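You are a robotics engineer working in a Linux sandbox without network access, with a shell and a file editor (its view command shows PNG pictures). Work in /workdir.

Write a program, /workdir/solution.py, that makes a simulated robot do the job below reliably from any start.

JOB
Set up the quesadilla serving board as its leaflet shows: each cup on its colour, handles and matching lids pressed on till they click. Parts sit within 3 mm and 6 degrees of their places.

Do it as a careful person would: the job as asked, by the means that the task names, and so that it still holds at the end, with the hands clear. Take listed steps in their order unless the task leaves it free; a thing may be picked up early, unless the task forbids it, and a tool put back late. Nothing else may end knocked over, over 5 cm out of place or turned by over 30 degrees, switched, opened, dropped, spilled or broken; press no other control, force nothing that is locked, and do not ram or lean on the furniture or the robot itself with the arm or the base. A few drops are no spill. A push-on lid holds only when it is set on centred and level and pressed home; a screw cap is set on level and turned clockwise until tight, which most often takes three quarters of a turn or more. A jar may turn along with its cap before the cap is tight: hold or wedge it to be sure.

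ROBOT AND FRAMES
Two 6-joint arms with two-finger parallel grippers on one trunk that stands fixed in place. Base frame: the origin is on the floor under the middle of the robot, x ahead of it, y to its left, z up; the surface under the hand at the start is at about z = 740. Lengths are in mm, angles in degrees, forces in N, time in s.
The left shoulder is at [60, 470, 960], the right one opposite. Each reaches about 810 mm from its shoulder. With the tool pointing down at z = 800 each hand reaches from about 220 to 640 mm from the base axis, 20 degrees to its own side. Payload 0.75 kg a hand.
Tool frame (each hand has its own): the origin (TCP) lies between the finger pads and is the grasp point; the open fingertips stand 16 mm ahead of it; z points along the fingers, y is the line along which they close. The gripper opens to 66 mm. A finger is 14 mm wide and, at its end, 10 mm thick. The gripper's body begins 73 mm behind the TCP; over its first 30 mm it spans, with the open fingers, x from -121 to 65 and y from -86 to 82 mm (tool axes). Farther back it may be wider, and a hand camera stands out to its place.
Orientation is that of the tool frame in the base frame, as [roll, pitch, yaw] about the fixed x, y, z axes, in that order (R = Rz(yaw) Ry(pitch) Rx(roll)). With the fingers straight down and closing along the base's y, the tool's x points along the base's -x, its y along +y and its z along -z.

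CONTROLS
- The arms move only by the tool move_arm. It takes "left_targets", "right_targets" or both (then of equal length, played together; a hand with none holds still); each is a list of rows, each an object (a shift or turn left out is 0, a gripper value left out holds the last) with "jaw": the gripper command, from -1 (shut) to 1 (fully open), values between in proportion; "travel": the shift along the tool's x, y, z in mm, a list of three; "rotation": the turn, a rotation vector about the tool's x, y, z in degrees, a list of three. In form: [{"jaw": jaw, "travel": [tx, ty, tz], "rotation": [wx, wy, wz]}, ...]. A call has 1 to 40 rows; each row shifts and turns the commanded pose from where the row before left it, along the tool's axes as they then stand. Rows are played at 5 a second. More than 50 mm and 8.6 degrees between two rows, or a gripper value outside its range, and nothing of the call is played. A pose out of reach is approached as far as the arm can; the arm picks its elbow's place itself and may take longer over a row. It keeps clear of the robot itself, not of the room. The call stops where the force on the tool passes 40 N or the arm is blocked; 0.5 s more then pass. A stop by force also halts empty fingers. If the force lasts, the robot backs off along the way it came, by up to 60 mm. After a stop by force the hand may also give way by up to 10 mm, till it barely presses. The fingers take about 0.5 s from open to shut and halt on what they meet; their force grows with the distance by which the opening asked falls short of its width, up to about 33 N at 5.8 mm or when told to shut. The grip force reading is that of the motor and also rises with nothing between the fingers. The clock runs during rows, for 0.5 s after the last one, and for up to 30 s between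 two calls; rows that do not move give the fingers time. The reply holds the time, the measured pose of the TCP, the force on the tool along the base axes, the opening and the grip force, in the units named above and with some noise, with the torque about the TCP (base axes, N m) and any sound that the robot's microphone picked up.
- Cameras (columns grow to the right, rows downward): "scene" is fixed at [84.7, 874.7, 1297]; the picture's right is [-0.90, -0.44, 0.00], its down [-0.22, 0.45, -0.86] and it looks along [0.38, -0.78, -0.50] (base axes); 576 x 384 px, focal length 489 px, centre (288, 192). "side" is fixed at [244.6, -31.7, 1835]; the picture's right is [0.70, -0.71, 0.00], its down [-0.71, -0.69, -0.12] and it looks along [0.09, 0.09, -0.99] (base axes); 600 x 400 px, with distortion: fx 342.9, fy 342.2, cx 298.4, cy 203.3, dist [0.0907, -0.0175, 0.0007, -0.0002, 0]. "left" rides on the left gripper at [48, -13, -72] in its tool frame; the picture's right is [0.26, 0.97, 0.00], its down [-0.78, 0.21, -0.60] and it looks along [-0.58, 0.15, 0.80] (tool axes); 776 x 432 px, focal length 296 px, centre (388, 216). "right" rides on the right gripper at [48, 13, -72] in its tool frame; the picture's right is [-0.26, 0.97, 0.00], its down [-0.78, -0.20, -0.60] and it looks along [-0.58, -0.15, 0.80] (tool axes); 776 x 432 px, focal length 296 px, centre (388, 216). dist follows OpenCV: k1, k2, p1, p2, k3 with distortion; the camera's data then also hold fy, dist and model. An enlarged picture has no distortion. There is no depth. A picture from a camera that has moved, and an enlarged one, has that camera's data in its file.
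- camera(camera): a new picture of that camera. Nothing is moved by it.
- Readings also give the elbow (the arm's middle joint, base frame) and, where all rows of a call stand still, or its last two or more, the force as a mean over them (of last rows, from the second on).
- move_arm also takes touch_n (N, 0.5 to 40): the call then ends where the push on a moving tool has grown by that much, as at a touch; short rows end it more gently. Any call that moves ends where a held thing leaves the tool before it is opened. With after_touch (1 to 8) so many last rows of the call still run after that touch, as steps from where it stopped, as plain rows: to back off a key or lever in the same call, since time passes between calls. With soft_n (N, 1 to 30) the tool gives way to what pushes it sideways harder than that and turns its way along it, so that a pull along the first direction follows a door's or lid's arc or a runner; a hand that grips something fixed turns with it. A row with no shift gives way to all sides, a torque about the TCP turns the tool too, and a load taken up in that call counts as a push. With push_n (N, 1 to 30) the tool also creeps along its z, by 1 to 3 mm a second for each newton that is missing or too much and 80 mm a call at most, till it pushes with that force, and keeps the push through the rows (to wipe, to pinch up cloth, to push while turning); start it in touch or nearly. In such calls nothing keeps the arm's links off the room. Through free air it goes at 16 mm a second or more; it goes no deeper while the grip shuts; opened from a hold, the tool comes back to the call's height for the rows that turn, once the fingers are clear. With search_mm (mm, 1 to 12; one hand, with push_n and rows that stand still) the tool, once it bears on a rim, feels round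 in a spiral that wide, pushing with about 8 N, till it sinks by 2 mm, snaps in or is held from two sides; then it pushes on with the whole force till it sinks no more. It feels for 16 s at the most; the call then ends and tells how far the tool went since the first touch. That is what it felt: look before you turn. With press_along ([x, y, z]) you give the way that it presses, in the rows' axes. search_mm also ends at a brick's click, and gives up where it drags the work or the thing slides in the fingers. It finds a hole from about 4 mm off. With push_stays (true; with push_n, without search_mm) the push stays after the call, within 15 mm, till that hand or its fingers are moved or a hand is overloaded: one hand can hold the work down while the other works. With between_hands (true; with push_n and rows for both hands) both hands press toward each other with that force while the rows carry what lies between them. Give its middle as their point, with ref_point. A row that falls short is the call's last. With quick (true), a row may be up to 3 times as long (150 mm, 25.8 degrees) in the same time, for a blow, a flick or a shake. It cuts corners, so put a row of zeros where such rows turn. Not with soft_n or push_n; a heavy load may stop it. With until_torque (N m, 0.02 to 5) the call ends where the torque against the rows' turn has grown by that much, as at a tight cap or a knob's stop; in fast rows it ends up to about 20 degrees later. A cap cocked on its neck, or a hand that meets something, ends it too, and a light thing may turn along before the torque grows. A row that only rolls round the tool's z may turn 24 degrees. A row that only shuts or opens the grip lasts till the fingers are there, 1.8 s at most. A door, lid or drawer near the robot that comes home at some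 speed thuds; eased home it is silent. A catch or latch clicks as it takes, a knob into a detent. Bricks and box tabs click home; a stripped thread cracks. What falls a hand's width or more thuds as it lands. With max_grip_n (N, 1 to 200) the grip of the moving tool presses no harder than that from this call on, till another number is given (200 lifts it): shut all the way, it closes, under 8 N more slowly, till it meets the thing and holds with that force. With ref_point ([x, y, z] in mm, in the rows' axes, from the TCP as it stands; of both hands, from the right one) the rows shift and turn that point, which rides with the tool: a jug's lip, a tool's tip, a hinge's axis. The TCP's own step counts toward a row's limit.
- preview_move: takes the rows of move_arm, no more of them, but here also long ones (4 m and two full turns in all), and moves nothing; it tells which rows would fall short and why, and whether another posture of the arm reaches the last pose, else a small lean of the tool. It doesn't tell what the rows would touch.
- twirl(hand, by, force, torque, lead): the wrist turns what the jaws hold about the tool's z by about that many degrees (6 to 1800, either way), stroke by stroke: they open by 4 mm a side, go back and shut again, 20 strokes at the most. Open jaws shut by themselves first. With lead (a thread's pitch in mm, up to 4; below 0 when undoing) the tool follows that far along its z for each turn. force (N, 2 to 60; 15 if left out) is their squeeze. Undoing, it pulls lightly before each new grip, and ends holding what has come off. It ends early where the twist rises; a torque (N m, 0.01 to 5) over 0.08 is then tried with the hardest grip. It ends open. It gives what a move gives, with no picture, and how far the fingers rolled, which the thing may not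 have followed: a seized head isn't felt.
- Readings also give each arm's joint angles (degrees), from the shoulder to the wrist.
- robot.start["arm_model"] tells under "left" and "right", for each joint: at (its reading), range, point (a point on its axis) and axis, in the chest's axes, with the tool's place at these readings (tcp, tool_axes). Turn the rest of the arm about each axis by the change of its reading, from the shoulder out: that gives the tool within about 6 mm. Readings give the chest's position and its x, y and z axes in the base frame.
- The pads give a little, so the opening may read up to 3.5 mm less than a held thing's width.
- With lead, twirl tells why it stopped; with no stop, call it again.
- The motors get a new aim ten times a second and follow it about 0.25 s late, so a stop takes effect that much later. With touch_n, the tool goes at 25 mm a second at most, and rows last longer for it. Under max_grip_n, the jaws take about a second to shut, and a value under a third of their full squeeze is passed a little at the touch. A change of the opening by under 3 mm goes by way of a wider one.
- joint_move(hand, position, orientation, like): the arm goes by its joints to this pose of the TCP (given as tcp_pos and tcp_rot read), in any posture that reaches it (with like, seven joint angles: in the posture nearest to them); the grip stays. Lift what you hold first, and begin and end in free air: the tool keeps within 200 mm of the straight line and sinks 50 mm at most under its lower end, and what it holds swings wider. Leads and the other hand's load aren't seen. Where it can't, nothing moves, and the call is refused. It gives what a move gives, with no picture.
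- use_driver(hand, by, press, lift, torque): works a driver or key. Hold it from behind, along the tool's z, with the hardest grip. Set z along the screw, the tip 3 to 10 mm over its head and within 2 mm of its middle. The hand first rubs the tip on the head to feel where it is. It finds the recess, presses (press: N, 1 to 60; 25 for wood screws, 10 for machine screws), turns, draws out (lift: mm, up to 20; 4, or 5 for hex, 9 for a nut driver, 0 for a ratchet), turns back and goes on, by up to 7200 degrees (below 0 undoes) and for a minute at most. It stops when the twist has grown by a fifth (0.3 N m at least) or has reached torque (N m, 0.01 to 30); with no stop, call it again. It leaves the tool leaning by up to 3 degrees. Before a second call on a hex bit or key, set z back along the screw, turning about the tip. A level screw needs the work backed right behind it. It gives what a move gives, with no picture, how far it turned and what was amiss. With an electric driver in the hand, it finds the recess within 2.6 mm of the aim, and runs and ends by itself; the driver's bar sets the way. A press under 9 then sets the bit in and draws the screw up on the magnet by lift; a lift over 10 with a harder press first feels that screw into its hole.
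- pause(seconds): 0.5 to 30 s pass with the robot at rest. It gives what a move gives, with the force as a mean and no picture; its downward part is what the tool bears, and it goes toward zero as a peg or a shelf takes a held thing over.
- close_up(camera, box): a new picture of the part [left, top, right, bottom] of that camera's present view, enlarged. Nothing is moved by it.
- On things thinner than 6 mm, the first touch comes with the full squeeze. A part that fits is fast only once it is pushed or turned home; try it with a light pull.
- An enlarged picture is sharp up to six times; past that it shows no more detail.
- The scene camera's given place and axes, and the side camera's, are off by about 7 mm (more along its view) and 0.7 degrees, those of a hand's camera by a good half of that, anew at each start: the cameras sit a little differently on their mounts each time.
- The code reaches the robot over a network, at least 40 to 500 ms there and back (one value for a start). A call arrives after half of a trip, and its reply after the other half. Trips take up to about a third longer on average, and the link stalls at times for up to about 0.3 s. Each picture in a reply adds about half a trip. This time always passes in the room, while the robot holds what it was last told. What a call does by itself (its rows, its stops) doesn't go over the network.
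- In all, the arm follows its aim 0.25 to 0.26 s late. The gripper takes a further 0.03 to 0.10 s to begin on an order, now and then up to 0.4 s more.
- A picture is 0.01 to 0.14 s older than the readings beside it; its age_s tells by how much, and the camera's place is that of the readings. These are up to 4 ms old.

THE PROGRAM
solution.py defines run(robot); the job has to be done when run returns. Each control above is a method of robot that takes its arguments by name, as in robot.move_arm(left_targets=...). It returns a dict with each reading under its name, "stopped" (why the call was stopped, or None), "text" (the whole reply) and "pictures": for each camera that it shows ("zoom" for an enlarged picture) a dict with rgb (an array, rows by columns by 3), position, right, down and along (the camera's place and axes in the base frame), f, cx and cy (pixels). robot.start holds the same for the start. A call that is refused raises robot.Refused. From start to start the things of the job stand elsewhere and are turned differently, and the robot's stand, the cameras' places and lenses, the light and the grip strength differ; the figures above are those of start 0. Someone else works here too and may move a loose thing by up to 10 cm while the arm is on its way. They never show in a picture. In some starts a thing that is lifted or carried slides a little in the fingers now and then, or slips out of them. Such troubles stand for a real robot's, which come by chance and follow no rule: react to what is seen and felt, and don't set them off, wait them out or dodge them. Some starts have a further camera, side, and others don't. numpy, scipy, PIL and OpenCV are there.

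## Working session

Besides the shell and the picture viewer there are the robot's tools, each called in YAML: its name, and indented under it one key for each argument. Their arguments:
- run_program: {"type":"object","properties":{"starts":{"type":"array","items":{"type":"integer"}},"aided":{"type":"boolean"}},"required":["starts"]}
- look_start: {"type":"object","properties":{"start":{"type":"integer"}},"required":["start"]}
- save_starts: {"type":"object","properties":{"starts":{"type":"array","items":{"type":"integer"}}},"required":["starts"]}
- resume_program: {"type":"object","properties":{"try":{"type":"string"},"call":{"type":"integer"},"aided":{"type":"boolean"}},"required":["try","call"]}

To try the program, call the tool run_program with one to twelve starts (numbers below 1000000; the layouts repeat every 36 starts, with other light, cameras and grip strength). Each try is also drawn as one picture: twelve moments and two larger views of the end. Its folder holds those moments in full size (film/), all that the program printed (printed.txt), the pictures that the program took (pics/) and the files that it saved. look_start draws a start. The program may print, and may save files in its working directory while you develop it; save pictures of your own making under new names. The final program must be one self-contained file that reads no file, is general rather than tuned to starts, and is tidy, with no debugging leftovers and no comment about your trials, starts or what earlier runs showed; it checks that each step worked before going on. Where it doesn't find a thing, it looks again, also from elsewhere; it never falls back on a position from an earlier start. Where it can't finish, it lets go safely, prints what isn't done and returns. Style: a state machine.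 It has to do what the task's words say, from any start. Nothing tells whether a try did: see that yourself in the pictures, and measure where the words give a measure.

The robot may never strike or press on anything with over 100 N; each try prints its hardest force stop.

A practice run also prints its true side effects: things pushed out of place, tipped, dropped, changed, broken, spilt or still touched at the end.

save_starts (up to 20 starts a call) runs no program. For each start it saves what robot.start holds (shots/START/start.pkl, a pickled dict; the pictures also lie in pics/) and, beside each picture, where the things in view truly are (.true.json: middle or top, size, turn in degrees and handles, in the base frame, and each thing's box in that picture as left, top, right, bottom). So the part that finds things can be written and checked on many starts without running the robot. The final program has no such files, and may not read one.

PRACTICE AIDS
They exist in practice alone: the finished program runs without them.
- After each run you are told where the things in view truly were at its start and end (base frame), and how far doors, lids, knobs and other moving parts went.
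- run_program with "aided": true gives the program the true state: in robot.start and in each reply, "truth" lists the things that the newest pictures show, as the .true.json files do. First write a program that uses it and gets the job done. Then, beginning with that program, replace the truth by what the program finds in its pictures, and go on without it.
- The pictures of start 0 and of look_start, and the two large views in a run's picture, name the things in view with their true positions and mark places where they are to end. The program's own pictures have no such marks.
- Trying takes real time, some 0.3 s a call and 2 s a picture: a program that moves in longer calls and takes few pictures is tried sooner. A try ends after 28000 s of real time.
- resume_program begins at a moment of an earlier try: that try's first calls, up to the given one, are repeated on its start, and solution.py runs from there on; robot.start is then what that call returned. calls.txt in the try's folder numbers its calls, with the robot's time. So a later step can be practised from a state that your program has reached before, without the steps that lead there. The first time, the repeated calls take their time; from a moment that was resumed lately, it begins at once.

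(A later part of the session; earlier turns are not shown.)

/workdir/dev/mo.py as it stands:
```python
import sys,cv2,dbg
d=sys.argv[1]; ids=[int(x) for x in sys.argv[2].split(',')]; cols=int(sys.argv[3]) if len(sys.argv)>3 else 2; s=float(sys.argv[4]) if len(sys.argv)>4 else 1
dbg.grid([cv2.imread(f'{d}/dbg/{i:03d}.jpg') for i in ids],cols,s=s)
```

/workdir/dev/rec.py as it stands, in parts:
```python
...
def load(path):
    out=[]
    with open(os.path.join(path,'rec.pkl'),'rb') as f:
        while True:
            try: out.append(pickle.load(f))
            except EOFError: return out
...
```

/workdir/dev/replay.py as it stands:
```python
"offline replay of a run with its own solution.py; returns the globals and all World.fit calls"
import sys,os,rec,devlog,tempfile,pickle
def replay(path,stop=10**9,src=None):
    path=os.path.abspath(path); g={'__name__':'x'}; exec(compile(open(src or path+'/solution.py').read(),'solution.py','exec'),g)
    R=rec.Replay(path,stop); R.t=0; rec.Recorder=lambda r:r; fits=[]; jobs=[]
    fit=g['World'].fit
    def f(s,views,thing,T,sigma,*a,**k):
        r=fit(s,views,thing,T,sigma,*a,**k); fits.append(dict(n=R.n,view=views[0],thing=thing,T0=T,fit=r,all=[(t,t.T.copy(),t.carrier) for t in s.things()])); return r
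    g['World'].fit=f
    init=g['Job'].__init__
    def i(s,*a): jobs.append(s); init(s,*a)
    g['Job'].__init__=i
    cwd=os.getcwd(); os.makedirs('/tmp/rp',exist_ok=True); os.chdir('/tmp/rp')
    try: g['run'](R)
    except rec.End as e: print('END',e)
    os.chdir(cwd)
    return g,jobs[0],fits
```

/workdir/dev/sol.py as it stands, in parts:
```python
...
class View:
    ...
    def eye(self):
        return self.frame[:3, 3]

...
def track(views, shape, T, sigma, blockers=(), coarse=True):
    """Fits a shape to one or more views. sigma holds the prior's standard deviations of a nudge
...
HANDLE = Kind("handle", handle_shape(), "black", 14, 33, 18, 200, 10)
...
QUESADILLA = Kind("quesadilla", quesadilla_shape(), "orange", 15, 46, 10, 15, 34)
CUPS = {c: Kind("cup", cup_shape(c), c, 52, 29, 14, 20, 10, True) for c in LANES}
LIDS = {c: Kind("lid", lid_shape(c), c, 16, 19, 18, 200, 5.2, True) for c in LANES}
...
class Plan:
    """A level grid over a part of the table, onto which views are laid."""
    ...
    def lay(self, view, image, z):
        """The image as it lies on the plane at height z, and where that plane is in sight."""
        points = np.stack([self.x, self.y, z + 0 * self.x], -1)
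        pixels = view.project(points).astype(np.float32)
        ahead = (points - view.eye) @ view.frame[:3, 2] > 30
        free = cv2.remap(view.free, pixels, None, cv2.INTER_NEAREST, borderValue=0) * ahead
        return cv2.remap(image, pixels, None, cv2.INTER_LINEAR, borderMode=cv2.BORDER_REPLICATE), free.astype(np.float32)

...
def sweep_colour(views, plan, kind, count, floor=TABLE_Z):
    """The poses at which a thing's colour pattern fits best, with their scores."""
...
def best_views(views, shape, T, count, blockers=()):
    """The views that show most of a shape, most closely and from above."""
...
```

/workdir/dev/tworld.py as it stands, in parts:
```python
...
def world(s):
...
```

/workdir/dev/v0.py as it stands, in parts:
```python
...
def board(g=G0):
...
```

```bash
cd /workdir/runs/012_start9; sed -n '38,400p' log.txt | sed -e 's/; the commanded pose is now the measured one//' -e "s/'press_along': \[[^]]*\]//" | cut -c1-250
```

```text
48 white lid [ 375.8 -304.2  740.8] 0
48 green lid [ 479.3 -291.1  740.5] 0
48 red cup [ 473.2 -161.3  738.9] 0
48 white cup [ 723.3 -189.0  739.7] 0
48 green cup [ 391.9 -213.4  739.2] 0
48 quesadilla [628.3 269.1 739.9] 176
48 quesadilla [625.0 300.9 738.1] 176
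48 quesadilla [512.6 333.0 739.7] 86
48 quesadilla [ 245.0 -417.7  740.9] 89
48 ===== handle
48 plan 0.02797593568187059 left 0.0
49 move r 16 [ 340.0 -500.0 1030.0] err [-0.5  1.7  3.6] [-0.0  0.0 -0.0] F [ 4.8 -0.8  1.8] op 65.8 
50 move l 15 [280.2  77.0 852.0] err [ 2.8 -1.6  0.1] [-0.3 -0.3 -0.2] F [1.3 0.2 2.0] op 66.0 
51 fit 1 handle sup 0.29 seen 95 share 0.76 d [-5.3  0.5  0.0 -0.0  0.0 -1.0] at [271.6  77.7 740.0]
52 move l 4 [280.2  77.0 810.0] err [ 0.6 -1.3  0.4] [-0.3 -0.2 -0.3] F [ 0.6 -0.2  2.1] op 66.0 
53 fit 2 handle sup 0.21 seen 107 share 0.87 d [ 2.0 -1.7  0.7 -0.0 -0.0 -0.1] at [278.9  75.3 740.7]
54 move l 3 [280.2  77.0 800.0] err [-1.8 -1.3  0.8] [-0.3 -0.2  0.2] F [ 0.6 -0.8  2.0] op 31.9 
55 move l 3 [280.2  77.0 787.0] err [-0.2 -1.0 -1.0] [-0.4 -0.2  0.1] F [ 0.5 -1.5  2.0] op 31.9 
56 move l 2 [280.2  77.0 782.0] err [-0.2 -0.5  0.9] [-0.4 -0.2  0.1] F [ 0.7 -1.5  2.6] op 31.9 
57 play {'max_grip_n': 200} [279.4  78.1 781.5] op 0.1 grip 25.9 F [-1.5  2.5  2.0] 
58 move l 7 [279.4  78.1 826.5] err [0.8 1.1 1.8] [-0.2 -0.0  0.1] F [-1.2  0.3 -3.3] op 0.1 
59 fit 3 handle sup 0.14 seen 36 share 0.31 d [-0.8  1.1 -0.1  1.0  0.2 -0.3] at [276.2  80.0 785.5]
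60 move l 14 [432.1 192.4 844.9] err [0.7 0.6 0.2] [-0.1 -0.3 -0.2] F [ 0.3 -0.1  2.0] op 0.1 
61 fit 4 handle sup 0.17 seen 38 share 0.30 d [ 1.8 -0.5 -3.4  1.2 -2.9  2.0] at [431.6 192.3 798.6]
61 fit 5 board sup 0.95 seen 153 share 0.36 d [ 0.2 -0.9 -0.8 -0.0  0.1 -0.2] at [425.6  49.2 763.2]
62 move l 3 [431.7 192.1 828.3] err [-0.4  0.3 -2.2] [ 0.1  0.1 -0.4] F [-4.2  3.0  1.2] op 0.1 
63 fit 6 handle sup 0.25 seen 35 share 0.27 d [ 1.0  0.4 -1.4  1.3 -1.4  0.4] at [428.8 193.0 781.5]
63 fit 7 board sup 0.97 seen 147 share 0.35 d [ 0.1 -0.3 -1.2 -0.0  0.1 -0.0] at [425.3  49.1 762.8]
64 move l 1 [431.4 191.9 822.0] err [-0.5  0.8 -0.9] [ 0.4  0.3 -0.4] F [-3.6  2.3  2.1] op 0.1 
65 move l 2 [431.4 191.9 820.0] err [-0.6 -0.4 -0.3] [ 0.2  0.4 -0.1] F [-2.0  2.6  1.1] op 0.1 
66 move l 2 [431.4 191.9 818.5] err [-0.0 -0.8  0.8] [ 0.1  0.3 -0.1] F [-1.6  0.8  2.4] op 0.1 
67 move l 2 [431.4 191.9 817.0] err [ 0.5 -1.5  1.5] [-0.1 -0.0 -0.0] F [ 1.0 -0.8  2.5] op 0.1 
69 move l 5 [431.4 191.9 812.5] err [-0.2 -0.6 -0.3] [-0.1 -0.0 -0.0] F [-0.4 -0.8  2.4] op 0.1 
69 short -0.25852981121545326
70 play {'push_n': 15, } [430.5 191.4 778.5] op 0.1 grip 26.1 F [-7.5  6.4 27.8] 
70 height -27.487220602620027
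71 fit 8 handle sup 0.13 seen 17 share 0.13 d [ 0.3 -0.2 -0.9  0.1 -0.6  0.4] at [427.7 191.2 734.7]
72 play {'push_n': 28, } [430.5 191.5 778.4] op 0.1 grip 25.1 F [-8.8  8.1 29.8] 
72 height -27.564771829128404
73 play {'max_grip_n': 200.0} [430.0 180.9 779.3] op 24.3 grip 0.1 F [-4.4 -2.5 17.9] 
74 move l 8 [429.2 181.9 849.3] err [ -0.9  -1.1 -10.3] [-0.2 -0.1  0.3] F [-0.8 -0.2 -3.4] op 25.0 
75 play {'max_grip_n': 200.0} [428.5 180.9 840.6] op 66.1 grip 0.1 F [-0.5  0.0 -2.9] 
76 fit 9 board sup 0.74 seen 281 share 0.54 d [-0.2  0.4 -0.8 -0.1  0.0  0.0] at [425.7  49.3 763.2]
76 fit 10 handle sup 0.55 seen 100 share 0.79 d [-0.4  0.4 -0.9  0.1  0.2 -0.0] at [428.2 192.8 762.4]
76 final [-0.4  0.4 -0.9  0.1  0.2 -0.0]
76 ===== divider
76 plan 0.31586477599961005 left 7.999999999999972
77 move l 1 [428.6 180.8 864.2] err [ -0.8  -1.0 -10.8] [-0.2 -0.2 -0.1] F [ 0.5 -0.2 -2.3] op 66.1 
79 move l 7 [427.4 303.2 856.1] err [ 0.9 -0.3 -0.1] [-0.3 -0.2 -0.0] F [ 1.8 -0.6  1.9] op 66.1 
80 fit 11 rack sup 0.79 seen 487 share 0.47 d [10.1 -2.8 -0.9 -0.0 -0.0 -0.9] at [428.4 353.0 739.1]
81 move l 4 [428.3 293.0 814.4] err [-0.1 -0.3  0.6] [-0.1 -0.2  0.2] F [ 1.5 -0.1  1.9] op 66.1 
82 fit 12 rack sup 0.71 seen 470 share 0.42 d [ 0.1  0.3 -1.3 -0.0  0.1 -0.0] at [428.7 352.9 738.7]
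83 move l 3 [428.5 292.8 804.0] err [-1.0 -0.2  0.3] [-0.1 -0.1 -0.1] F [-1.1  0.9  1.2] op 17.4 
84 move l 3 [428.5 292.8 791.0] err [-0.4 -0.6  0.7] [-0.2 -0.4 -0.2] F [ 1.6 -0.5  1.9] op 17.4 
85 move l 3 [428.5 292.8 786.0] err [ 1.5 -0.3  0.5] [-0.1 -0.3  0.1] F [-5.4  2.3  1.3] op 17.4 
86 play {'max_grip_n': 200} [431.1 293.0 786.5] op 5.0 grip 33.3 F [-2.2  1.0  1.9] 
87 move l 7 [431.1 293.0 831.5] err [-1.3  2.3 -1.6] [ 0.0  0.3 -0.0] F [ 0.1 -0.1 -3.6] op 5.0 
88 fit 13 divider sup 0.80 seen 54 share 0.35 d [ 1.1 -0.0 -0.5 -0.2 -1.7 -0.4] at [427.3 295.0 787.6]
89 move l 16 [429.4  45.1 833.5] err [ 0.2  1.5 -1.7] [0.0 0.1 0.2] F [ 1.2 -0.8  1.2] op 5.0 
90 fit 14 divider sup 0.78 seen 54 share 0.35 d [ 0.2  0.1 -0.4 -0.2 -0.1  0.1] at [426.3  46.7 789.2]
90 fit 15 board sup 0.68 seen 309 share 0.52 d [ 0.2  0.5  0.0 -0.0 -0.0  0.1] at [426.2  49.1 764.0]
91 move l 3 [429.8  44.6 818.7] err [-0.7 -0.2 -1.0] [-0.2  0.0  0.1] F [ 0.6 -0.2  1.0] op 5.0 
92 fit 16 divider sup 0.80 seen 55 share 0.35 d [ 0.2  0.1 -0.8 -0.1 -0.3 -0.1] at [425.8  45.3 774.2]
92 fit 17 board sup 0.78 seen 266 share 0.45 d [-0.3 -0.1 -0.3 -0.0  0.0  0.0] at [426.2  49.4 763.7]
93 move l 1 [429.7  44.7 813.2] err [-0.8  0.3 -1.0] [ 0.1  0.0 -0.4] F [-6.7  6.4 -0.6] op 5.0 
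94 move l 2 [429.7  44.7 811.2] err [-0.1  0.5  1.1] [ 0.1 -0.2  0.1] F [-3.0  3.8  1.1] op 5.0 
95 move l 2 [429.7  44.7 809.7] err [ 0.6 -1.6 -0.1] [-0.2 -0.4 -0.2] F [-1.2  2.5  1.7] op 5.0 
96 move l 2 [429.7  44.7 808.2] err [ 0.3 -0.0 -0.7] [-0.0 -0.2 -0.2] F [ 2.5 -3.2  1.5] op 5.0 
98 move l 3 [429.7  44.7 803.7] err [0.4 0.3 1.1] [ 0.1 -0.0 -0.2] F [-3.2  3.0  1.7] op 5.0 
98 short 1.0995308900019154
99 move l 4 [429.7  44.7 794.2] err [0.2 0.4 2.0] [-0.3 -0.2  0.0] F [ 0.3 -0.2  3.3] op 5.0 
99 height 1.0491447613621858
100 fit 18 divider sup 0.79 seen 30 share 0.19 d [ 0.1 -0.3 -0.7 -0.6 -0.1 -0.2] at [426.6  45.3 752.2]
101 play {'max_grip_n': 200.0} [429.2  46.0 793.7] op 12.7 grip 0.1 F [0.1 0.5 1.9] 
102 move l 8 [425.5  45.7 863.5] err [-1.7  0.7  2.4] [-0.0  0.2  0.1] F [ 4.9 -4.2 -1.8] op 12.7 
103 play {'max_grip_n': 200.0} [424.0  45.8 867.8] op 66.1 grip 0.1 F [ 3.6 -3.6 -1.7] 
104 fit 19 board sup 0.65 seen 456 share 0.68 d [-0.2  0.3 -0.1 -0.0 -0.1  0.0] at [426.5  49.5 763.9]
104 fit 20 divider sup 0.92 seen 77 share 0.50 d [-1.3 -0.3 -1.0 -0.6 -0.4  0.1] at [425.1  45.3 750.9]
104 final [-1.3 -0.3 -1.0 -0.6 -0.4  0.1]
104 ===== divider
104 plan 0.014551410306709193 left 0.0
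105 move l 13 [434.1 412.6 855.8] err [-1.3  0.8  2.2] [ 0.0 -0.2 -0.0] F [-1.7  0.5  1.6] op 66.1 
106 fit 21 rack sup 0.83 seen 312 share 0.32 d [-1.7 -0.7 -2.1 -0.0  0.1  0.3] at [428.0 354.7 737.9]
107 move l 4 [433.1 414.5 813.0] err [1.8 0.5 2.5] [ 0.1 -0.2 -0.4] F [0.4 0.2 2.1] op 66.1 
108 fit 22 rack sup 0.76 seen 274 share 0.28 d [ 0.4 -0.0 -2.2 -0.1  0.1 -0.1] at [427.9 354.3 737.8]
109 move l 4 [433.2 414.1 802.9] err [ 1.0 -0.9  0.2] [-0.0 -0.4 -0.2] F [1.4 0.0 2.0] op 17.9 
110 move l 3 [433.2 414.1 789.9] err [ 0.8 -0.3  0.6] [ 0.0 -0.2 -0.1] F [ 1.9 -1.0  1.9] op 17.9 
111 move l 3 [433.2 414.1 784.9] err [-1.3  0.7 -0.6] [-0.0 -0.2  0.2] F [-0.5  0.4  2.2] op 17.9 
112 play {'max_grip_n': 200} [432.9 415.0 783.9] op 4.6 grip 33.4 F [ 2.0 -0.4  5.5] 
113 move l 7 [432.9 415.0 828.9] err [-1.1  0.3 -1.5] [-0.0  0.1  0.3] F [-0.9  0.3 -3.8] op 4.6 
114 fit 23 divider sup 0.78 seen 61 share 0.44 d [-1.1 -0.1 -0.0 -0.3  0.7 -0.2] at [428.9 415.0 787.0]
115 move l 19 [429.5  74.5 832.3] err [ 0.1 -2.5 -1.0] [ 0.1 -0.1 -0.3] F [ 1.4 -0.3  2.5] op 4.6 
116 fit 24 divider sup 0.80 seen 58 share 0.46 d [ 1.4  0.1 -0.0  0.0 -2.2  0.1] at [428.3  71.9 790.9]
116 fit 25 board sup 0.62 seen 325 share 0.48 d [ 0.5 -0.3  0.1  0.0 -0.0 -0.1] at [426.2  49.0 764.1]
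117 move l 3 [429.4  73.9 816.5] err [ 0.2  1.4 -1.9] [ 0.3  0.0 -0.1] F [-5.4  6.3  0.5] op 4.6 
118 fit 26 divider sup 0.82 seen 63 share 0.49 d [ 0.0  0.1 -0.2  0.1 -0.1 -0.1] at [426.8  75.8 774.0]
118 fit 27 board sup 0.62 seen 277 share 0.41 d [ 0.0  0.0 -0.3 -0.0 -0.1 -0.1] at [426.3  49.0 763.7]
119 move l 1 [429.5  73.8 810.3] err [ 1.2 -0.4  1.3] [-0.1 -0.3 -0.1] F [-2.9  1.5  1.2] op 4.6 
120 move l 2 [429.5  73.8 808.3] err [ 1.7 -1.1  2.5] [-0.3 -0.5 -0.1] F [0.5 0.0 1.6] op 4.6 
121 move l 3 [429.5  73.8 806.8] err [ 0.4  0.1 -1.2] [-0.5 -0.5 -0.1] F [-1.6  1.2  0.9] op 4.6 
122 move l 2 [429.5  73.8 805.3] err [-1.3  1.7 -1.5] [-0.1 -0.1 -0.1] F [-3.8  3.5  1.8] op 4.6 
124 move l 3 [429.5  73.8 800.8] err [-1.3  0.7  1.5] [-0.1  0.0 -0.1] F [-4.4  6.2  2.2] op 4.6 
124 short 1.5402187411038994
125 move l 4 [429.5  73.8 791.3] err [-0.0 -0.2  1.7] [-0.3 -0.1 -0.1] F [-1.4  3.0  4.2] op 4.6 
125 height 0.6821083709021423
126 fit 28 divider sup 0.89 seen 33 share 0.25 d [-0.4 -0.3 -0.1 -0.6  0.7  0.2] at [426.5  73.0 752.3]
127 play {'max_grip_n': 200.0} [429.6  73.1 791.3] op 12.7 grip 0.0 F [-2.0  1.5  2.0] 
128 move l 8 [430.3  73.3 861.3] err [-1.9  1.9  1.5] [-0.1  0.0  0.0] F [-1.0  0.1 -3.1] op 12.7 
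129 play {'max_grip_n': 200.0} [428.9  74.8 864.0] op 66.1 grip 0.1 F [ 1.9 -2.2 -1.0] 
130 fit 29 board sup 0.57 seen 474 share 0.66 d [-0.4 -0.2 -0.6 -0.0 -0.0  0.2] at [426.1  49.5 763.4]
130 fit 30 divider sup 0.89 seen 83 share 0.69 d [-0.7  1.4 -1.7  1.8  0.8 -0.2] at [425.9  75.9 749.7]
130 final [-0.7  1.4 -1.7  1.8  0.8 -0.2]
130 ===== green cup
130 plan 1.2901619334460097 right 24.0
131 move l 15 [ 340.0  500.0 1030.0] err [-5.0  1.0  5.0] [ 0.4 -0.2  0.0] F [-0.1 -1.1 -3.2] op 66.1 
132 move r 20 [ 395.7 -227.8  844.8] err [1.2 2.2 5.6] [ 0.4 -0.3  0.4] F [0.2 0.2 1.5] op 65.8 
133 fit 31 green cup sup 0.67 seen 129 share 1.00 d [-1.3  0.3 -1.2 -0.1 -0.0  0.0] at [ 390.6 -213.1  738.8]
134 move r 4 [ 390.7 -213.7  805.3] err [1.1 1.4 0.9] [ 0.1 -0.4  0.1] F [1.0 0.3 1.6] op 65.8 
135 fit 32 green cup sup 0.64 seen 129 share 1.00 d [-0.3  0.6 -1.2 -0.1  0.0  0.0] at [ 390.2 -212.5  738.8]
136 move r 3 [ 390.4 -213.0  795.4] err [-0.9  0.1  2.1] [ 0.2 -0.4  0.0] F [1.8 0.7 2.0] op 65.8 
137 move r 3 [ 390.4 -213.0  782.4] err [-0.9  1.1 -0.5] [ 0.5 -0.4  0.3] F [-1.5 -1.2  2.2] op 65.8 
138 move r 2 [ 390.4 -213.0  777.4] err [-0.5  0.2  0.3] [ 0.2 -0.4  0.0] F [-3.1 -1.8  2.8] op 65.8 
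139 play {'max_grip_n': 20} [ 390.0 -212.5  777.7] op 51.3 grip 19.3 F [-4.9 -2.4  1.1] 
140 move r 7 [ 390.0 -212.5  822.7] err [-1.6 -1.5 -5.2] [-0.3  0.3 -0.1] F [-0.9 -0.2 -4.8] op 51.3 
141 fit 33 green cup sup 0.67 seen 115 share 0.91 d [-0.1 -1.2  1.0 -1.4  0.7 -0.0] at [ 388.2 -215.2  779.6]
142 move r 18 [488.1  -5.3 829.3] err [-2.0  0.5 -3.1] [-0.3  0.1  0.2] F [1.1 1.1 0.8] op 51.3 
143 fit 34 green cup sup 0.56 seen 115 share 0.91 d [ 0.1 -0.2 -0.3 -0.3 -0.1  0.0] at [485.9  -5.3 788.1]
143 fit 35 board sup 0.76 seen 165 share 0.24 d [-1.5  0.7 -0.6  0.1  0.1 -0.5] at [426.8  50.9 763.4]
144 move r 3 [488.2  -4.5 813.6] err [-1.6 -0.9 -2.4] [-0.5  0.3  0.2] F [2.2 2.5 1.3] op 51.3 
145 fit 36 green cup sup 0.58 seen 115 share 0.91 d [-0.0 -0.1 -0.0 -0.2  0.0 -0.0] at [486.9  -6.1 772.7]
145 fit 37 board sup 0.70 seen 100 share 0.15 d [ 0.1  0.6 -0.6  0.1  0.0 -0.2] at [427.4  50.8 763.4]
146 move r 1 [488.7  -4.8 807.7] err [-0.9 -0.7 -2.7] [-0.2  0.3  0.2] F [-0.9 -1.1  1.9] op 51.3 
147 move r 2 [488.7  -4.8 805.7] err [-1.3 -1.5 -3.9] [-0.6  0.5  0.1] F [-6.9 -8.0  0.1] op 51.3 
148 move r 2 [488.7  -4.8 804.2] err [-0.3 -0.8 -1.8] [-0.7  0.5  0.1] F [-7.1 -8.0 -0.2] op 51.3 
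149 move r 3 [488.7  -4.8 802.7] err [ 0.1 -0.5 -0.4] [-0.9  0.7  0.1] F [-1.6 -2.4  0.9] op 51.3 
151 move r 4 [488.7  -4.8 798.2] err [1.5 0.9 3.1] [-0.4  0.6  0.1] F [2.4 3.2 0.6] op 51.3 
151 short 3.0624574418283146
152 play {'push_n': 10, 'search_mm': 3, } [489.8  -3.3 793.1] op 51.0 grip 19.4 F [-5.0 -4.9  3.6] the right tool went since the first touch: [-0.5, -0.1, -7.4] | stopped in row 3 (right hand): it sank and bears again, or is held from two sides
152 height 1.4724709793495094
153 fit 38 green cup sup 0.56 seen 115 share 0.91 d [ 0.4 -0.9 -0.3 -1.0 -0.8  0.0] at [489.4  -4.4 754.6]
154 play {'max_grip_n': 200.0} [490.6  -2.6 793.7] op 60.2 grip 0.0 F [3.7 4.9 0.6] 
155 move r 8 [479.1 -13.0 860.1] err [ 3.0  4.7 16.1] [ 1.2 -1.2  0.3] F [ 6.1  7.4 -1.9] op 60.2 
156 play {'max_grip_n': 200.0} [480.8  -9.1 876.2] op 66.1 grip 0.1 F [ 5.3  6.1 -2.4] 
157 fit 39 board sup 0.59 seen 329 share 0.41 d [ 0.5 -0.6  0.1 -0.0  0.1  1.3] at [426.8  50.3 764.1]
157 fit 40 green cup sup 0.78 seen 93 share 0.72 d [-0.3 -0.7  0.8 -0.5  0.5 -0.0] at [488.7  -4.2 754.8]
157 final [-0.3 -0.7  0.8 -0.5  0.5 -0.0]
157 ===== white cup
157 plan 5.554579481509538 right 40.0
158 move r 11 [ 698.4 -195.7  839.5] err [ 4.5  2.3 13.7] [ 1.3 -1.0  0.4] F [-1.7 -0.3  1.8] op 66.1 
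159 fit 41 white cup sup 0.79 seen 83 share 0.64 d [-2.1  3.4 -0.6  0.0  0.0  0.0] at [ 721.1 -185.6  739.4]
160 move r 4 [ 718.0 -186.5  805.4] err [0.5 3.7 5.5] [ 1.2 -1.0  0.1] F [-11.8  -6.0   0.9] op 66.1 
161 fit 42 white cup sup 0.62 seen 129 share 1.00 d [-0.1  0.1 -0.3  0.0 -0.1  0.0] at [ 721.1 -185.6  739.7]
162 move r 5 [ 717.9 -186.4  795.7] err [1.3 0.7 3.6] [ 1.0 -1.1 -0.1] F [-7.9 -4.5  0.6] op 66.1 
163 move r 3 [ 717.9 -186.4  782.7] err [0.5 0.5 3.0] [ 0.7 -0.7  0.5] F [-12.0  -6.5   2.1] op 66.1 
164 move r 4 [ 717.9 -186.4  777.7] err [-0.3  1.0  1.8] [ 1.0 -0.8  0.4] F [-12.7  -6.8   2.6] op 66.1 
165 play {'max_grip_n': 20} [ 717.7 -185.4  779.2] op 50.5 grip 19.9 F [-2.3 -2.3  3.1] 
166 move r 7 [ 717.7 -185.4  824.2] err [-1.8  0.0  5.1] [ 0.8 -1.1  0.2] F [1.5 0.8 0.7] op 15.1 stopped in row 8 (right hand): the held thing left the tool
166 Traceback (most recent call last):
  File "solution.py", line 1208, in run
    J.pick(part,carry); above=J.place(seat); a=J.arm
    ~~~~~~^^^^^^^^^^^^
  File "solution.py", line 1159, in pick
    arm.follow(line(A, shift(z=15) @ A, 4) + line(shift(z=15) @ A, shift(z=45) @ A, 10))
    ~~~~~~~~~~^^^^^^^^^^^^^^^^^^^^^^^^^^^^^^^^^^^^^^^^^^^^^^^^^^^^^^^^^^^^^^^^^^^^^^^^^^
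  File "/workdir/dev/devlog.py", line 11, in f
    try: return follow(s,poses,*a,**k)
                ~~~~~~^^^^^^^^^^^^^^^^
  File "solution.py", line 908, in follow
    raise Trouble(f"the {self.hand} arm was stopped: {self.reply['stopped']}")
<run_path>.Trouble: the right arm was stopped: stopped in row 8 (right hand): the held thing left the tool
```

```bash
cd /workdir/dev; sed -n '28,38p' ../runs/012_start9/log.txt | cut -c1-100; python mo.py ../runs/012_start9 1,2,41,42 2
```

```text
48 divider [432.0 393.1 745.0] -1
48 divider [431.4 363.1 745.0] -1
48 divider [430.8 333.1 745.0] -1
48 divider [430.3 303.1 745.0] -1
48 spoon [352.3 414.6 743.0] -91
48 spoon [351.4 364.6 743.0] -91
48 spoon [350.5 314.6 743.0] -91
48 handle [ 633.9 -134.9  739.1] 94
48 handle [276.9  77.1 740.0] -1
48 red lid [ 576.8 -321.6  739.3] 0
48 white lid [ 375.8 -304.2  740.8] 0
```

View /tmp/m.png

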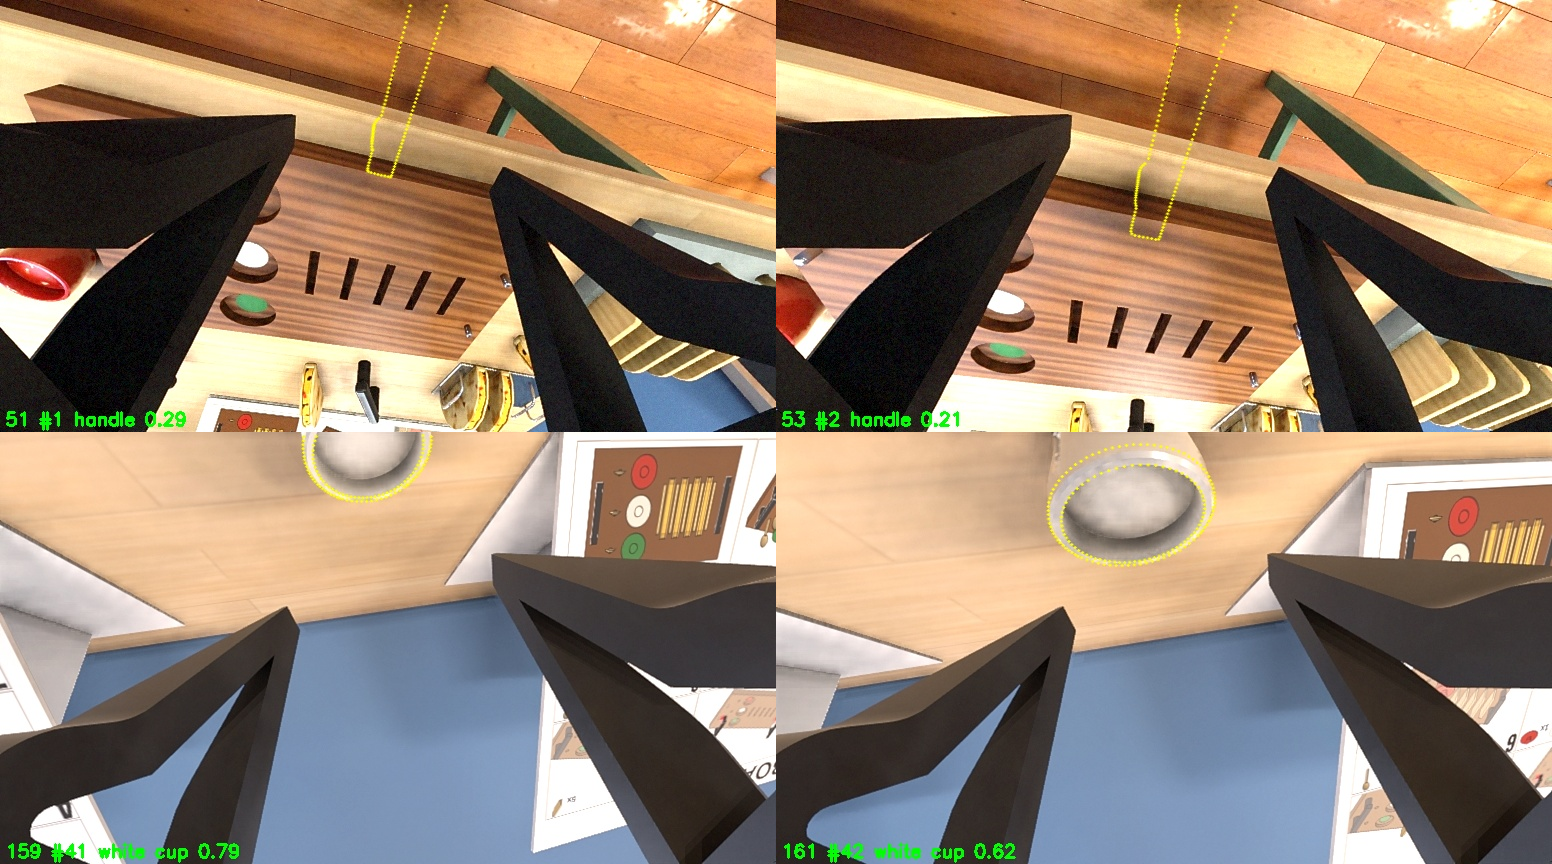

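```bash
cd /workdir/dev; python joints.py ../runs/012_start9 130 170 | awk '{print}' | cut -c1-175; python - <<'E'
import rec
L=rec.load('/workdir/runs/012_start9')
for i in (70,72,152,166): print(i,[l for l in L[i][2]['text'].split('\n') if not l.startswith(('left_','right_','chest'))])
E
```

```text
131 l 18 q [-95.00 100.00] dcmd [ 53.10 -57.50  51.64   1.39   6.63  45.60] dq [ 52.81 -59.33  51.39   1.50   7.17  45.31] lag [ 0.22 -0.79 -0.31 -0.15 -0.59  0.32]
132 r 23 q [-59.00  98.00] dcmd [  30.87   36.02   -2.04   31.48  -33.21 -100.51] dq [  30.48   34.87   -2.19   31.40  -32.67 -101.09] lag [ 0.25 -0.09  0.08 -0.05 -0.48  0.40
134 r  7 q [-53.00  99.00] dcmd [ 2.08  5.53  1.18  3.45 -6.46 -3.13] dq [ 2.25  5.68  1.15  3.17 -6.84 -2.63] lag [ 0.08 -0.24  0.12  0.23 -0.10 -0.11]
136 r  6 q [-52.00  99.00] dcmd [ 0.05  1.33  0.35  0.97 -1.37 -1.33] dq [ 0.04  0.88  0.77  1.12 -1.37 -1.37] lag [ 0.10  0.21 -0.30  0.09 -0.10 -0.07]
137 r  5 q [-50.00  99.00] dcmd [-0.03  2.09 -0.67  1.35 -1.65 -1.85] dq [ 0.02  2.34 -0.04  1.80 -1.70 -2.46] lag [ 0.04 -0.04 -0.93 -0.36 -0.05  0.54]
138 r  4 q [-49.00  99.00] dcmd [-0.11  0.71 -0.05  0.08 -0.48 -0.28] dq [-0.00  0.55 -0.01 -0.03 -0.53  0.07] lag [-0.06  0.11 -0.97 -0.25  0.01  0.19]
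139 r  3 q [-49.00  99.00] dcmd [ 0.00  0.00  0.00  0.00  0.00  0.00] dq [ 0.03  0.04 -0.08 -0.03  0.04 -0.21] lag [-0.09  0.07 -0.89 -0.22 -0.04  0.41]
140 r  9 q [-55.00  99.00] dcmd [ 0.07 -7.95 -0.31 -3.88  5.64  5.08] dq [-0.04 -5.68 -0.29 -4.05  5.14  5.49] lag [ 0.02 -2.20 -0.92 -0.05  0.46 -0.00]
142 r 21 q [-30.00  50.00] dcmd [ 21.19  26.55 -47.56 -37.13  -2.11 107.83] dq [ 21.36  24.90 -48.73 -37.27  -0.97 107.82] lag [-0.16 -0.55  0.26  0.10 -0.69  0.00]
144 r  5 q [-29.00  51.00] dcmd [ 0.04  1.29  0.45 -0.59 -2.10  1.05] dq [ 0.01  1.19  0.82 -0.52 -2.18  0.98] lag [-0.13 -0.45 -0.11  0.04 -0.60  0.07]
146 r  3 q [-28.00  51.00] dcmd [-0.04  0.64 -0.32 -0.28 -0.37  0.34] dq [-0.08  0.63  0.12 -0.07 -0.94  0.27] lag [-0.08 -0.44 -0.55 -0.17 -0.03  0.14]
147 r  4 q [-28.00  51.00] dcmd [-0.01  0.18 -0.29  0.01  0.11 -0.02] dq [-0.00  0.33 -0.13 -0.08  0.20  0.08] lag [-0.09 -0.58 -0.71 -0.07 -0.13  0.05]
148 r  4 q [-28.00  50.00] dcmd [ 0.00  0.19 -0.56  0.02  0.37 -0.02] dq [ 0.01  0.29 -0.72 -0.11  0.55  0.08] lag [-0.10 -0.68 -0.55  0.06 -0.31 -0.06]
149 r  5 q [-27.00  50.00] dcmd [ 0.01  0.14 -0.19 -0.01  0.05  0.02] dq [-0.02  0.23 -0.50  0.07  0.47 -0.07] lag [-0.07 -0.77 -0.23 -0.02 -0.73  0.03]
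151 r  6 q [-27.00  50.00] dcmd [ 0.02  0.43  0.03 -0.05 -0.45  0.08] dq [-0.10  0.31 -0.29  0.37 -0.46 -0.28] lag [ 0.05 -0.66  0.08 -0.45 -0.72  0.40]
154 r  3 q [-27.00  51.00] dcmd [ 0.00  0.00  0.00  0.00  0.00  0.00] dq [-0.04  0.01 -0.04  0.13 -0.28 -0.14] lag [ 0.04 -0.01  0.04 -0.13  0.28  0.14]
155 r 10 q [-37.00  54.00] dcmd [  0.29 -11.97   4.04   0.61   5.00  -0.64] dq [  0.24 -10.10   3.19   0.40   5.19  -0.66] lag [ 0.09 -1.89  0.89  0.08  0.09  0.17]
156 r  3 q [-37.00  54.00] dcmd [ 0.00  0.00  0.00  0.00  0.00  0.00] dq [ 0.09 -0.15  0.16 -0.23  0.30  0.17] lag [-0.01 -1.74  0.73  0.32 -0.21 -0.00]
158 r 15 q [-24.00  39.00] dcmd [-23.56  14.88 -14.58  -7.97 -11.32  10.72] dq [-23.67  12.92 -14.84  -5.74 -11.26   9.01] lag [ 0.11  0.22  0.99 -1.91 -0.27  1.70]
160 r  7 q [-14.00  28.00] dcmd [  0.29   9.85 -11.99   0.54   1.97  -0.65] dq [  0.37   9.80 -11.20  -0.39   1.46   0.64] lag [ 0.03  0.26  0.20 -0.98  0.23  0.41]
162 r  8 q [-13.00  29.00] dcmd [-0.47  0.88  0.85 -0.28 -1.82  0.27] dq [-0.19  0.91  0.50 -0.68 -1.43  0.54] lag [-0.25  0.23  0.55 -0.59 -0.16  0.15]
163 r  5 q [-12.00  28.00] dcmd [ 0.31  1.24  0.11 -0.41 -1.32  0.10] dq [-0.08  1.47 -0.49  0.41 -0.61 -0.82] lag [ 0.14 -0.00  1.15 -1.41 -0.86  1.06]
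164 r  6 q [-12.00  29.00] dcmd [ 0.00  0.47  0.03 -0.16 -0.50  0.59] dq [ 0.03  0.39  0.51 -0.08 -1.03  0.45] lag [ 0.11  0.08  0.68 -1.49 -0.33  1.20]
165 r  3 q [-11.00  29.00] dcmd [ 0.00  0.00  0.00  0.00  0.00  0.00] dq [ 0.07  0.13 -0.20 -0.45  0.15  0.43] lag [ 0.04 -0.04  0.88 -1.05 -0.47  0.77]
70 ['time_s: 145.9', "left joints allow a turn about the tool's z of: [210.0, -140.0]"]
72 ['time_s: 148.4', "left joints allow a turn about the tool's z of: [210.0, -140.0]"]
152 ['time_s: 262.7', "right joints allow a turn about the tool's z of: [160.0, -180.0]", 'the right tool went since the first touch: [-0.5, -0.1, -7.4]', 'stopped in row 3 (right hand): it sank and bears again, or is held from two sides; the commanded pose is now the measured one']
166 ['time_s: 283.6', "right joints allow a turn about the tool's z of: [160.0, -190.0]", 'stopped in row 8 (right hand): the held thing left the tool; the commanded pose is now the measured one']
```

```bash
cd /workdir/dev; python joints.py ../runs/010_start9 66 185 | awk '($1>=67&&$1<=78)||($1>=95&&$1<=106)||($1>=123&&$1<=134)||($1>=150&&$1<=158)' | sed 's/dcmd \[[^]]*\]//' | cut -c1-175; python joints.py ../runs/012_start9 66 82 | sed 's/dcmd \[[^]]*\]//'
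```

```text
68 l  6 q [-32.00  59.00]  dq [ 0.00  0.34 -0.33 -0.05  0.19  0.10] lag [-0.19 -0.04 -0.36 -0.03 -0.02  0.47]
71 l  3 q [-31.00  59.00]  dq [ 0.04  0.04 -0.07 -0.07  0.22  0.03] lag [-0.04 -0.04  0.07  0.07 -0.22 -0.03]
72 l 10 q [-35.00  51.00]  dq [ 0.61 -3.79 -8.12  0.02 10.38 -1.36] lag [ 0.11 -2.15  0.51  0.16 -0.01 -0.11]
73 l  3 q [-35.00  50.00]  dq [-0.03 -0.06 -0.31  0.26  0.27 -0.08] lag [ 0.14 -2.09  0.82 -0.09 -0.28 -0.03]
75 l  3 q [-35.00  50.00]  dq [-0.01 -0.00 -0.12  0.04  0.03 -0.03] lag [ 0.15 -2.09  0.95 -0.13 -0.31  0.01]
77 l 16 q [-95.00 100.00]  dq [ 37.17 -59.40  48.81  10.57  -7.70  27.81] lag [ 0.02 -0.93  0.11  0.12 -0.46 -0.27]
78 r 23 q [-27.00  41.00]  dq [ 33.92  67.26 -59.31   9.52 -31.09 -74.06] lag [-0.00 -1.06  0.10  0.14 -0.45 -0.41]
96 r  7 q [-42.00  74.00]  dq [-0.02  0.06 -0.09  0.02  0.16  0.34] lag [-0.11 -0.33  0.38 -0.42  0.12  0.41]
99 r  3 q [-42.00  76.00]  dq [ 0.00 -0.04  0.10  0.01 -0.13  0.10] lag [-0.00  0.04 -0.10 -0.01  0.13 -0.10]
100 r 10 q [-50.00  75.00]  dq [ 1.01 -8.72 -1.49  1.70  8.30 -2.48] lag [ 0.21 -1.50 -0.34  0.12  0.23 -0.15]
101 r  3 q [-50.00  75.00]  dq [-0.03 -0.03 -0.11  0.42  0.06 -0.59] lag [ 0.25 -1.47 -0.23 -0.30  0.17  0.44]
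103 r  3 q [-50.00  75.00]  dq [ 0.02 -0.06 -0.04 -0.07 -0.01  0.13] lag [ 0.22 -1.42 -0.19 -0.23  0.18  0.31]
105 r 18 q [-95.00 100.00]  dq [-57.69 -44.27  25.61  16.86  30.55 -61.71] lag [-0.55 -1.20 -1.03  0.02  0.53 -0.63]
106 l 12 q [-64.00 100.00]  dq [-13.45  30.65   0.45   0.07 -29.36  -6.78] lag [ 0.19  0.12 -0.34  0.34 -0.31  0.05]
124 l  6 q [-26.00  42.00]  dq [ 0.03 -0.06  0.19 -0.05 -0.49  0.04] lag [ 0.39  0.15 -0.68  0.14 -0.23 -0.10]
127 l  3 q [-26.00  44.00]  dq [-0.03  0.05 -0.15  0.22  0.18 -0.10] lag [ 0.03 -0.05  0.15 -0.22 -0.18  0.10]
128 l 10 q [-30.00  39.00]  dq [ 0.07 -4.54 -5.80 -0.06  9.42  0.02] lag [-0.06 -1.96  0.38 -0.17 -0.12  0.09]
129 l  3 q [-30.00  39.00]  dq [-0.02 -0.15 -0.11  0.00  0.25 -0.03] lag [-0.03 -1.81  0.49 -0.17 -0.38  0.12]
131 l  3 q [-30.00  38.00]  dq [-0.02 -0.01 -0.15  0.01  0.02 -0.02] lag [-0.02 -1.80  0.64 -0.18 -0.40  0.15]
133 l 15 q [-63.00  98.00]  dq [ 36.33 -32.60  58.76   0.09 -25.57  37.61] lag [ 0.23 -0.24  0.11  0.14 -0.29  0.06]
151 l  8 q [-31.00  52.00]  dq [ 0.05  0.16  0.49  0.07 -0.71  0.06] lag [ 0.06  0.09 -0.17  0.08  0.10 -0.13]
154 l  3 q [-30.00  54.00]  dq [-0.03 -0.01  0.01  0.15  0.00  0.01] lag [ 0.03  0.01 -0.01 -0.15 -0.00 -0.01]
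155 l 10 q [-37.00  51.00]  dq [ 0.09 -6.41 -3.08  0.27  8.86 -0.29] lag [ 0.03 -1.22 -1.04 -0.08  0.52  0.12]
156 l  3 q [-37.00  51.00]  dq [ 0.01 -0.22 -0.34  0.02  0.28 -0.02] lag [ 0.02 -1.00 -0.70 -0.10  0.23  0.14]
158 l  3 q [-37.00  51.00]  dq [ 0.03 -0.08  0.02 -0.07 -0.01  0.05] lag [-0.01 -0.92 -0.72 -0.03  0.24  0.10]
66 l  4 q [-46.00  79.00]  dq [ 0.01  0.08 -0.05 -0.02 -0.16  0.02] lag [-0.05 -0.56  0.32 -0.08 -0.69 -0.23]
67 l  4 q [-46.00  79.00]  dq [-0.03  0.01  0.16  0.01 -0.53 -0.12] lag [ 0.03 -0.40  0.32 -0.10 -0.48 -0.05]
69 l  7 q [-46.00  79.00]  dq [ 0.05  0.49  0.53 -0.02 -1.02  0.09] lag [ 0.05 -0.45  0.21 -0.08 -0.32 -0.07]
73 l  3 q [-42.00  80.00]  dq [-0.89  0.05 -0.28 -0.55 -1.23 -0.25] lag [ 0.89 -0.05  0.28  0.55  1.23  0.25]
74 l 10 q [-49.00  79.00]  dq [-0.11 -6.73 -1.25 -0.01  7.79 -0.45] lag [-0.00 -3.25 -1.46 -0.06  2.06  0.15]
75 l  3 q [-49.00  79.00]  dq [ 0.02 -0.06 -0.27  0.03  0.47  0.08] lag [-0.02 -3.19 -1.19 -0.09  1.59  0.06]
77 l  3 q [-50.00  78.00]  dq [-0.15 -1.34 -0.44  0.00  1.49 -0.23] lag [-0.01 -3.20 -1.64 -0.10  2.23 -0.15]
79 l 10 q [-64.00 100.00]  dq [ 12.13 -12.03  22.16   4.93 -15.28   8.74] lag [ 0.02 -0.37 -0.10  0.45  0.18 -0.49]
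81 l  7 q [-58.00 101.00]  dq [-1.40  5.73  0.70  0.89 -6.20 -1.72] lag [-0.14 -0.33 -0.00  0.21 -0.13  0.06]
```

```bash
cd /workdir/dev; cat > /tmp/s.py <<'E'
import sys; sys.path.insert(0,'/workdir/dev')
import replay, dbg, numpy as np, cv2, pickle, time
from sol import *
np.set_printoptions(suppress=True,precision=2,linewidth=220)
g,J,fits=replay.replay('/workdir/runs/012_start9',49)
V=J.views; mid=J.world.board.T[1,3]
plan=Plan(220,780,mid-540,mid+440,3.0)
for kind,n in ((HANDLE,7),(QUESADILLA,10),(CUPS['white'],4),(LIDS['white'],4)):
    print(kind.title)
    for score,T in sweep_colour(V,plan,kind,n):
        near=best_views(V,kind.shape,T,3); sg=[5,5,2.5 if kind is QUESADILLA else 1,0,0,0 if kind.round else 5]
        if not near: continue
        f=track(near,kind.shape,T,sg); fs=[track([v],kind.shape,T,sg) for v in near]
        print(' %.2f'%score,T[:2,3].round(),'joint %.2f'%f.support,' '.join('%.2f%s'%(x.support,(x.T-T)[:2,3].round()) for x in fs))
tot=0;w=1e-3
pl=Plan(220,780,mid-540,mid+440,1.0)
for v in V:
    im,free=pl.lay(v,v.rgb,775); h=v.eye[2]-775; d=np.sqrt((pl.x-v.eye[0])**2+(pl.y-v.eye[1])**2+h*h); q=(free*(h/d)**4*(300/d)**2)[...,None]
    tot=tot+im*q; w=w+q
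m=(np.clip(tot/w*.8,0,1)*255).astype('u1')[...,::-1]
cv2.imwrite('/tmp/m.png',np.ascontiguousarray(m.transpose(1,0,2)[::-1,::-1]))
E
python /tmp/s.py 2>&1 | tail -32
```

```text
END end of record
handle
 0.73 [436.00 379.00] joint 0.21 0.40[11.00  7.00] 0.39[-0.00  9.00] 0.33[ 4.00 -9.00]
 0.71 [439.00 349.00] joint 0.23 0.49[ 2.00 -6.00] 0.42[ 4.00 -4.00] 0.24[  1.00 -11.00]
 0.71 [ 631.00 -137.00] joint 0.52 0.89[2.00 2.00] 0.89[3.00 1.00] 0.87[16.00 13.00]
 0.70 [646.00 148.00] joint 0.37 0.87[-1.00  0.00] 0.92[ -6.00 -14.00] 0.91[ 2.00 -2.00]
 0.69 [427.00 409.00] joint 0.26 0.49[ 4.00 11.00] 0.50[15.00  9.00] 0.37[ 2.00 -6.00]
 0.67 [277.00  67.00] joint 0.41 0.41[-0.00 10.00]
 0.65 [436.00 313.00] joint 0.25 0.51[ 3.00 -0.00] 0.52[ 2.00 -2.00] 0.28[ 4.00 -5.00]
quesadilla
 0.73 [514.00 331.00] joint 0.41 0.65[-1.00  2.00] 0.56[2.00 2.00] 0.54[3.00 2.00]
 0.72 [619.00 301.00] joint 0.46 0.82[ 5.00 -1.00] 0.62[ 4.00 -3.00] 0.84[5.00 1.00]
 0.59 [625.00 268.00] joint 0.54 0.52[ 2.00 -5.00] 0.69[1.00 1.00] 0.62[6.00 4.00]
 0.51 [511.00 352.00] joint 0.33 0.48[ 2.00 -1.00] 0.32[-4.00 -8.00] 0.51[ 9.00 -5.00]
 0.48 [241.00 439.00] joint 0.16 0.16[3.00 2.00]
 0.46 [562.00 304.00] joint 0.35 0.37[-5.00  0.00] 0.37[-1.00  6.00] 0.44[-7.00  0.00]
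 0.46 [511.00 310.00] joint 0.36 0.46[-0.00  3.00] 0.33[-3.00 13.00] 0.35[ 3.00 -2.00]
 0.45 [598.00 304.00] joint 0.36 0.48[12.00 -1.00] 0.55[10.00 -2.00] 0.54[-3.00 -3.00]
 0.42 [604.00 268.00] joint 0.46 0.39[-1.00 -3.00] 0.45[ 9.00 -1.00] 0.58[17.00 -0.00]
 0.41 [640.00 301.00] joint 0.40 0.78[-10.00   0.00] 0.76[-10.00  -1.00] 0.58[-5.00 -3.00]
white cup
 0.98 [ 376.00 -302.00] joint 0.19 0.35[-2.00 -0.00] 0.37[3.00 1.00] 0.14[5.00 4.00]
 0.92 [ 727.00 -188.00] joint 0.55 0.72[-5.00  0.00] 0.73[-2.00 -2.00] 0.72[-4.00 -1.00]
 0.70 [ 757.00 -395.00] joint 0.27 0.32[-8.00 -2.00] 0.26[-7.00 -3.00]
 0.66 [ 757.00 -467.00] joint 0.28 0.28[-2.00 14.00]
white lid
 0.99 [ 376.00 -305.00] joint 0.60 0.94[ 0.00 -0.00] 0.92[-1.00  1.00] 0.74[14.00  4.00]
 0.72 [ 760.00 -404.00] joint 0.28 0.29[14.00 -2.00] 0.31[13.00 -1.00] 0.28[14.00 -3.00]
 0.71 [ 763.00 -470.00] joint 0.21 0.22[ 9.00 -6.00] 0.21[10.00  4.00]
 0.69 [ 742.00 -185.00] joint 0.28 0.47[ 4.00 -7.00] 0.57[3.00 3.00] 0.53[17.00  2.00]
```

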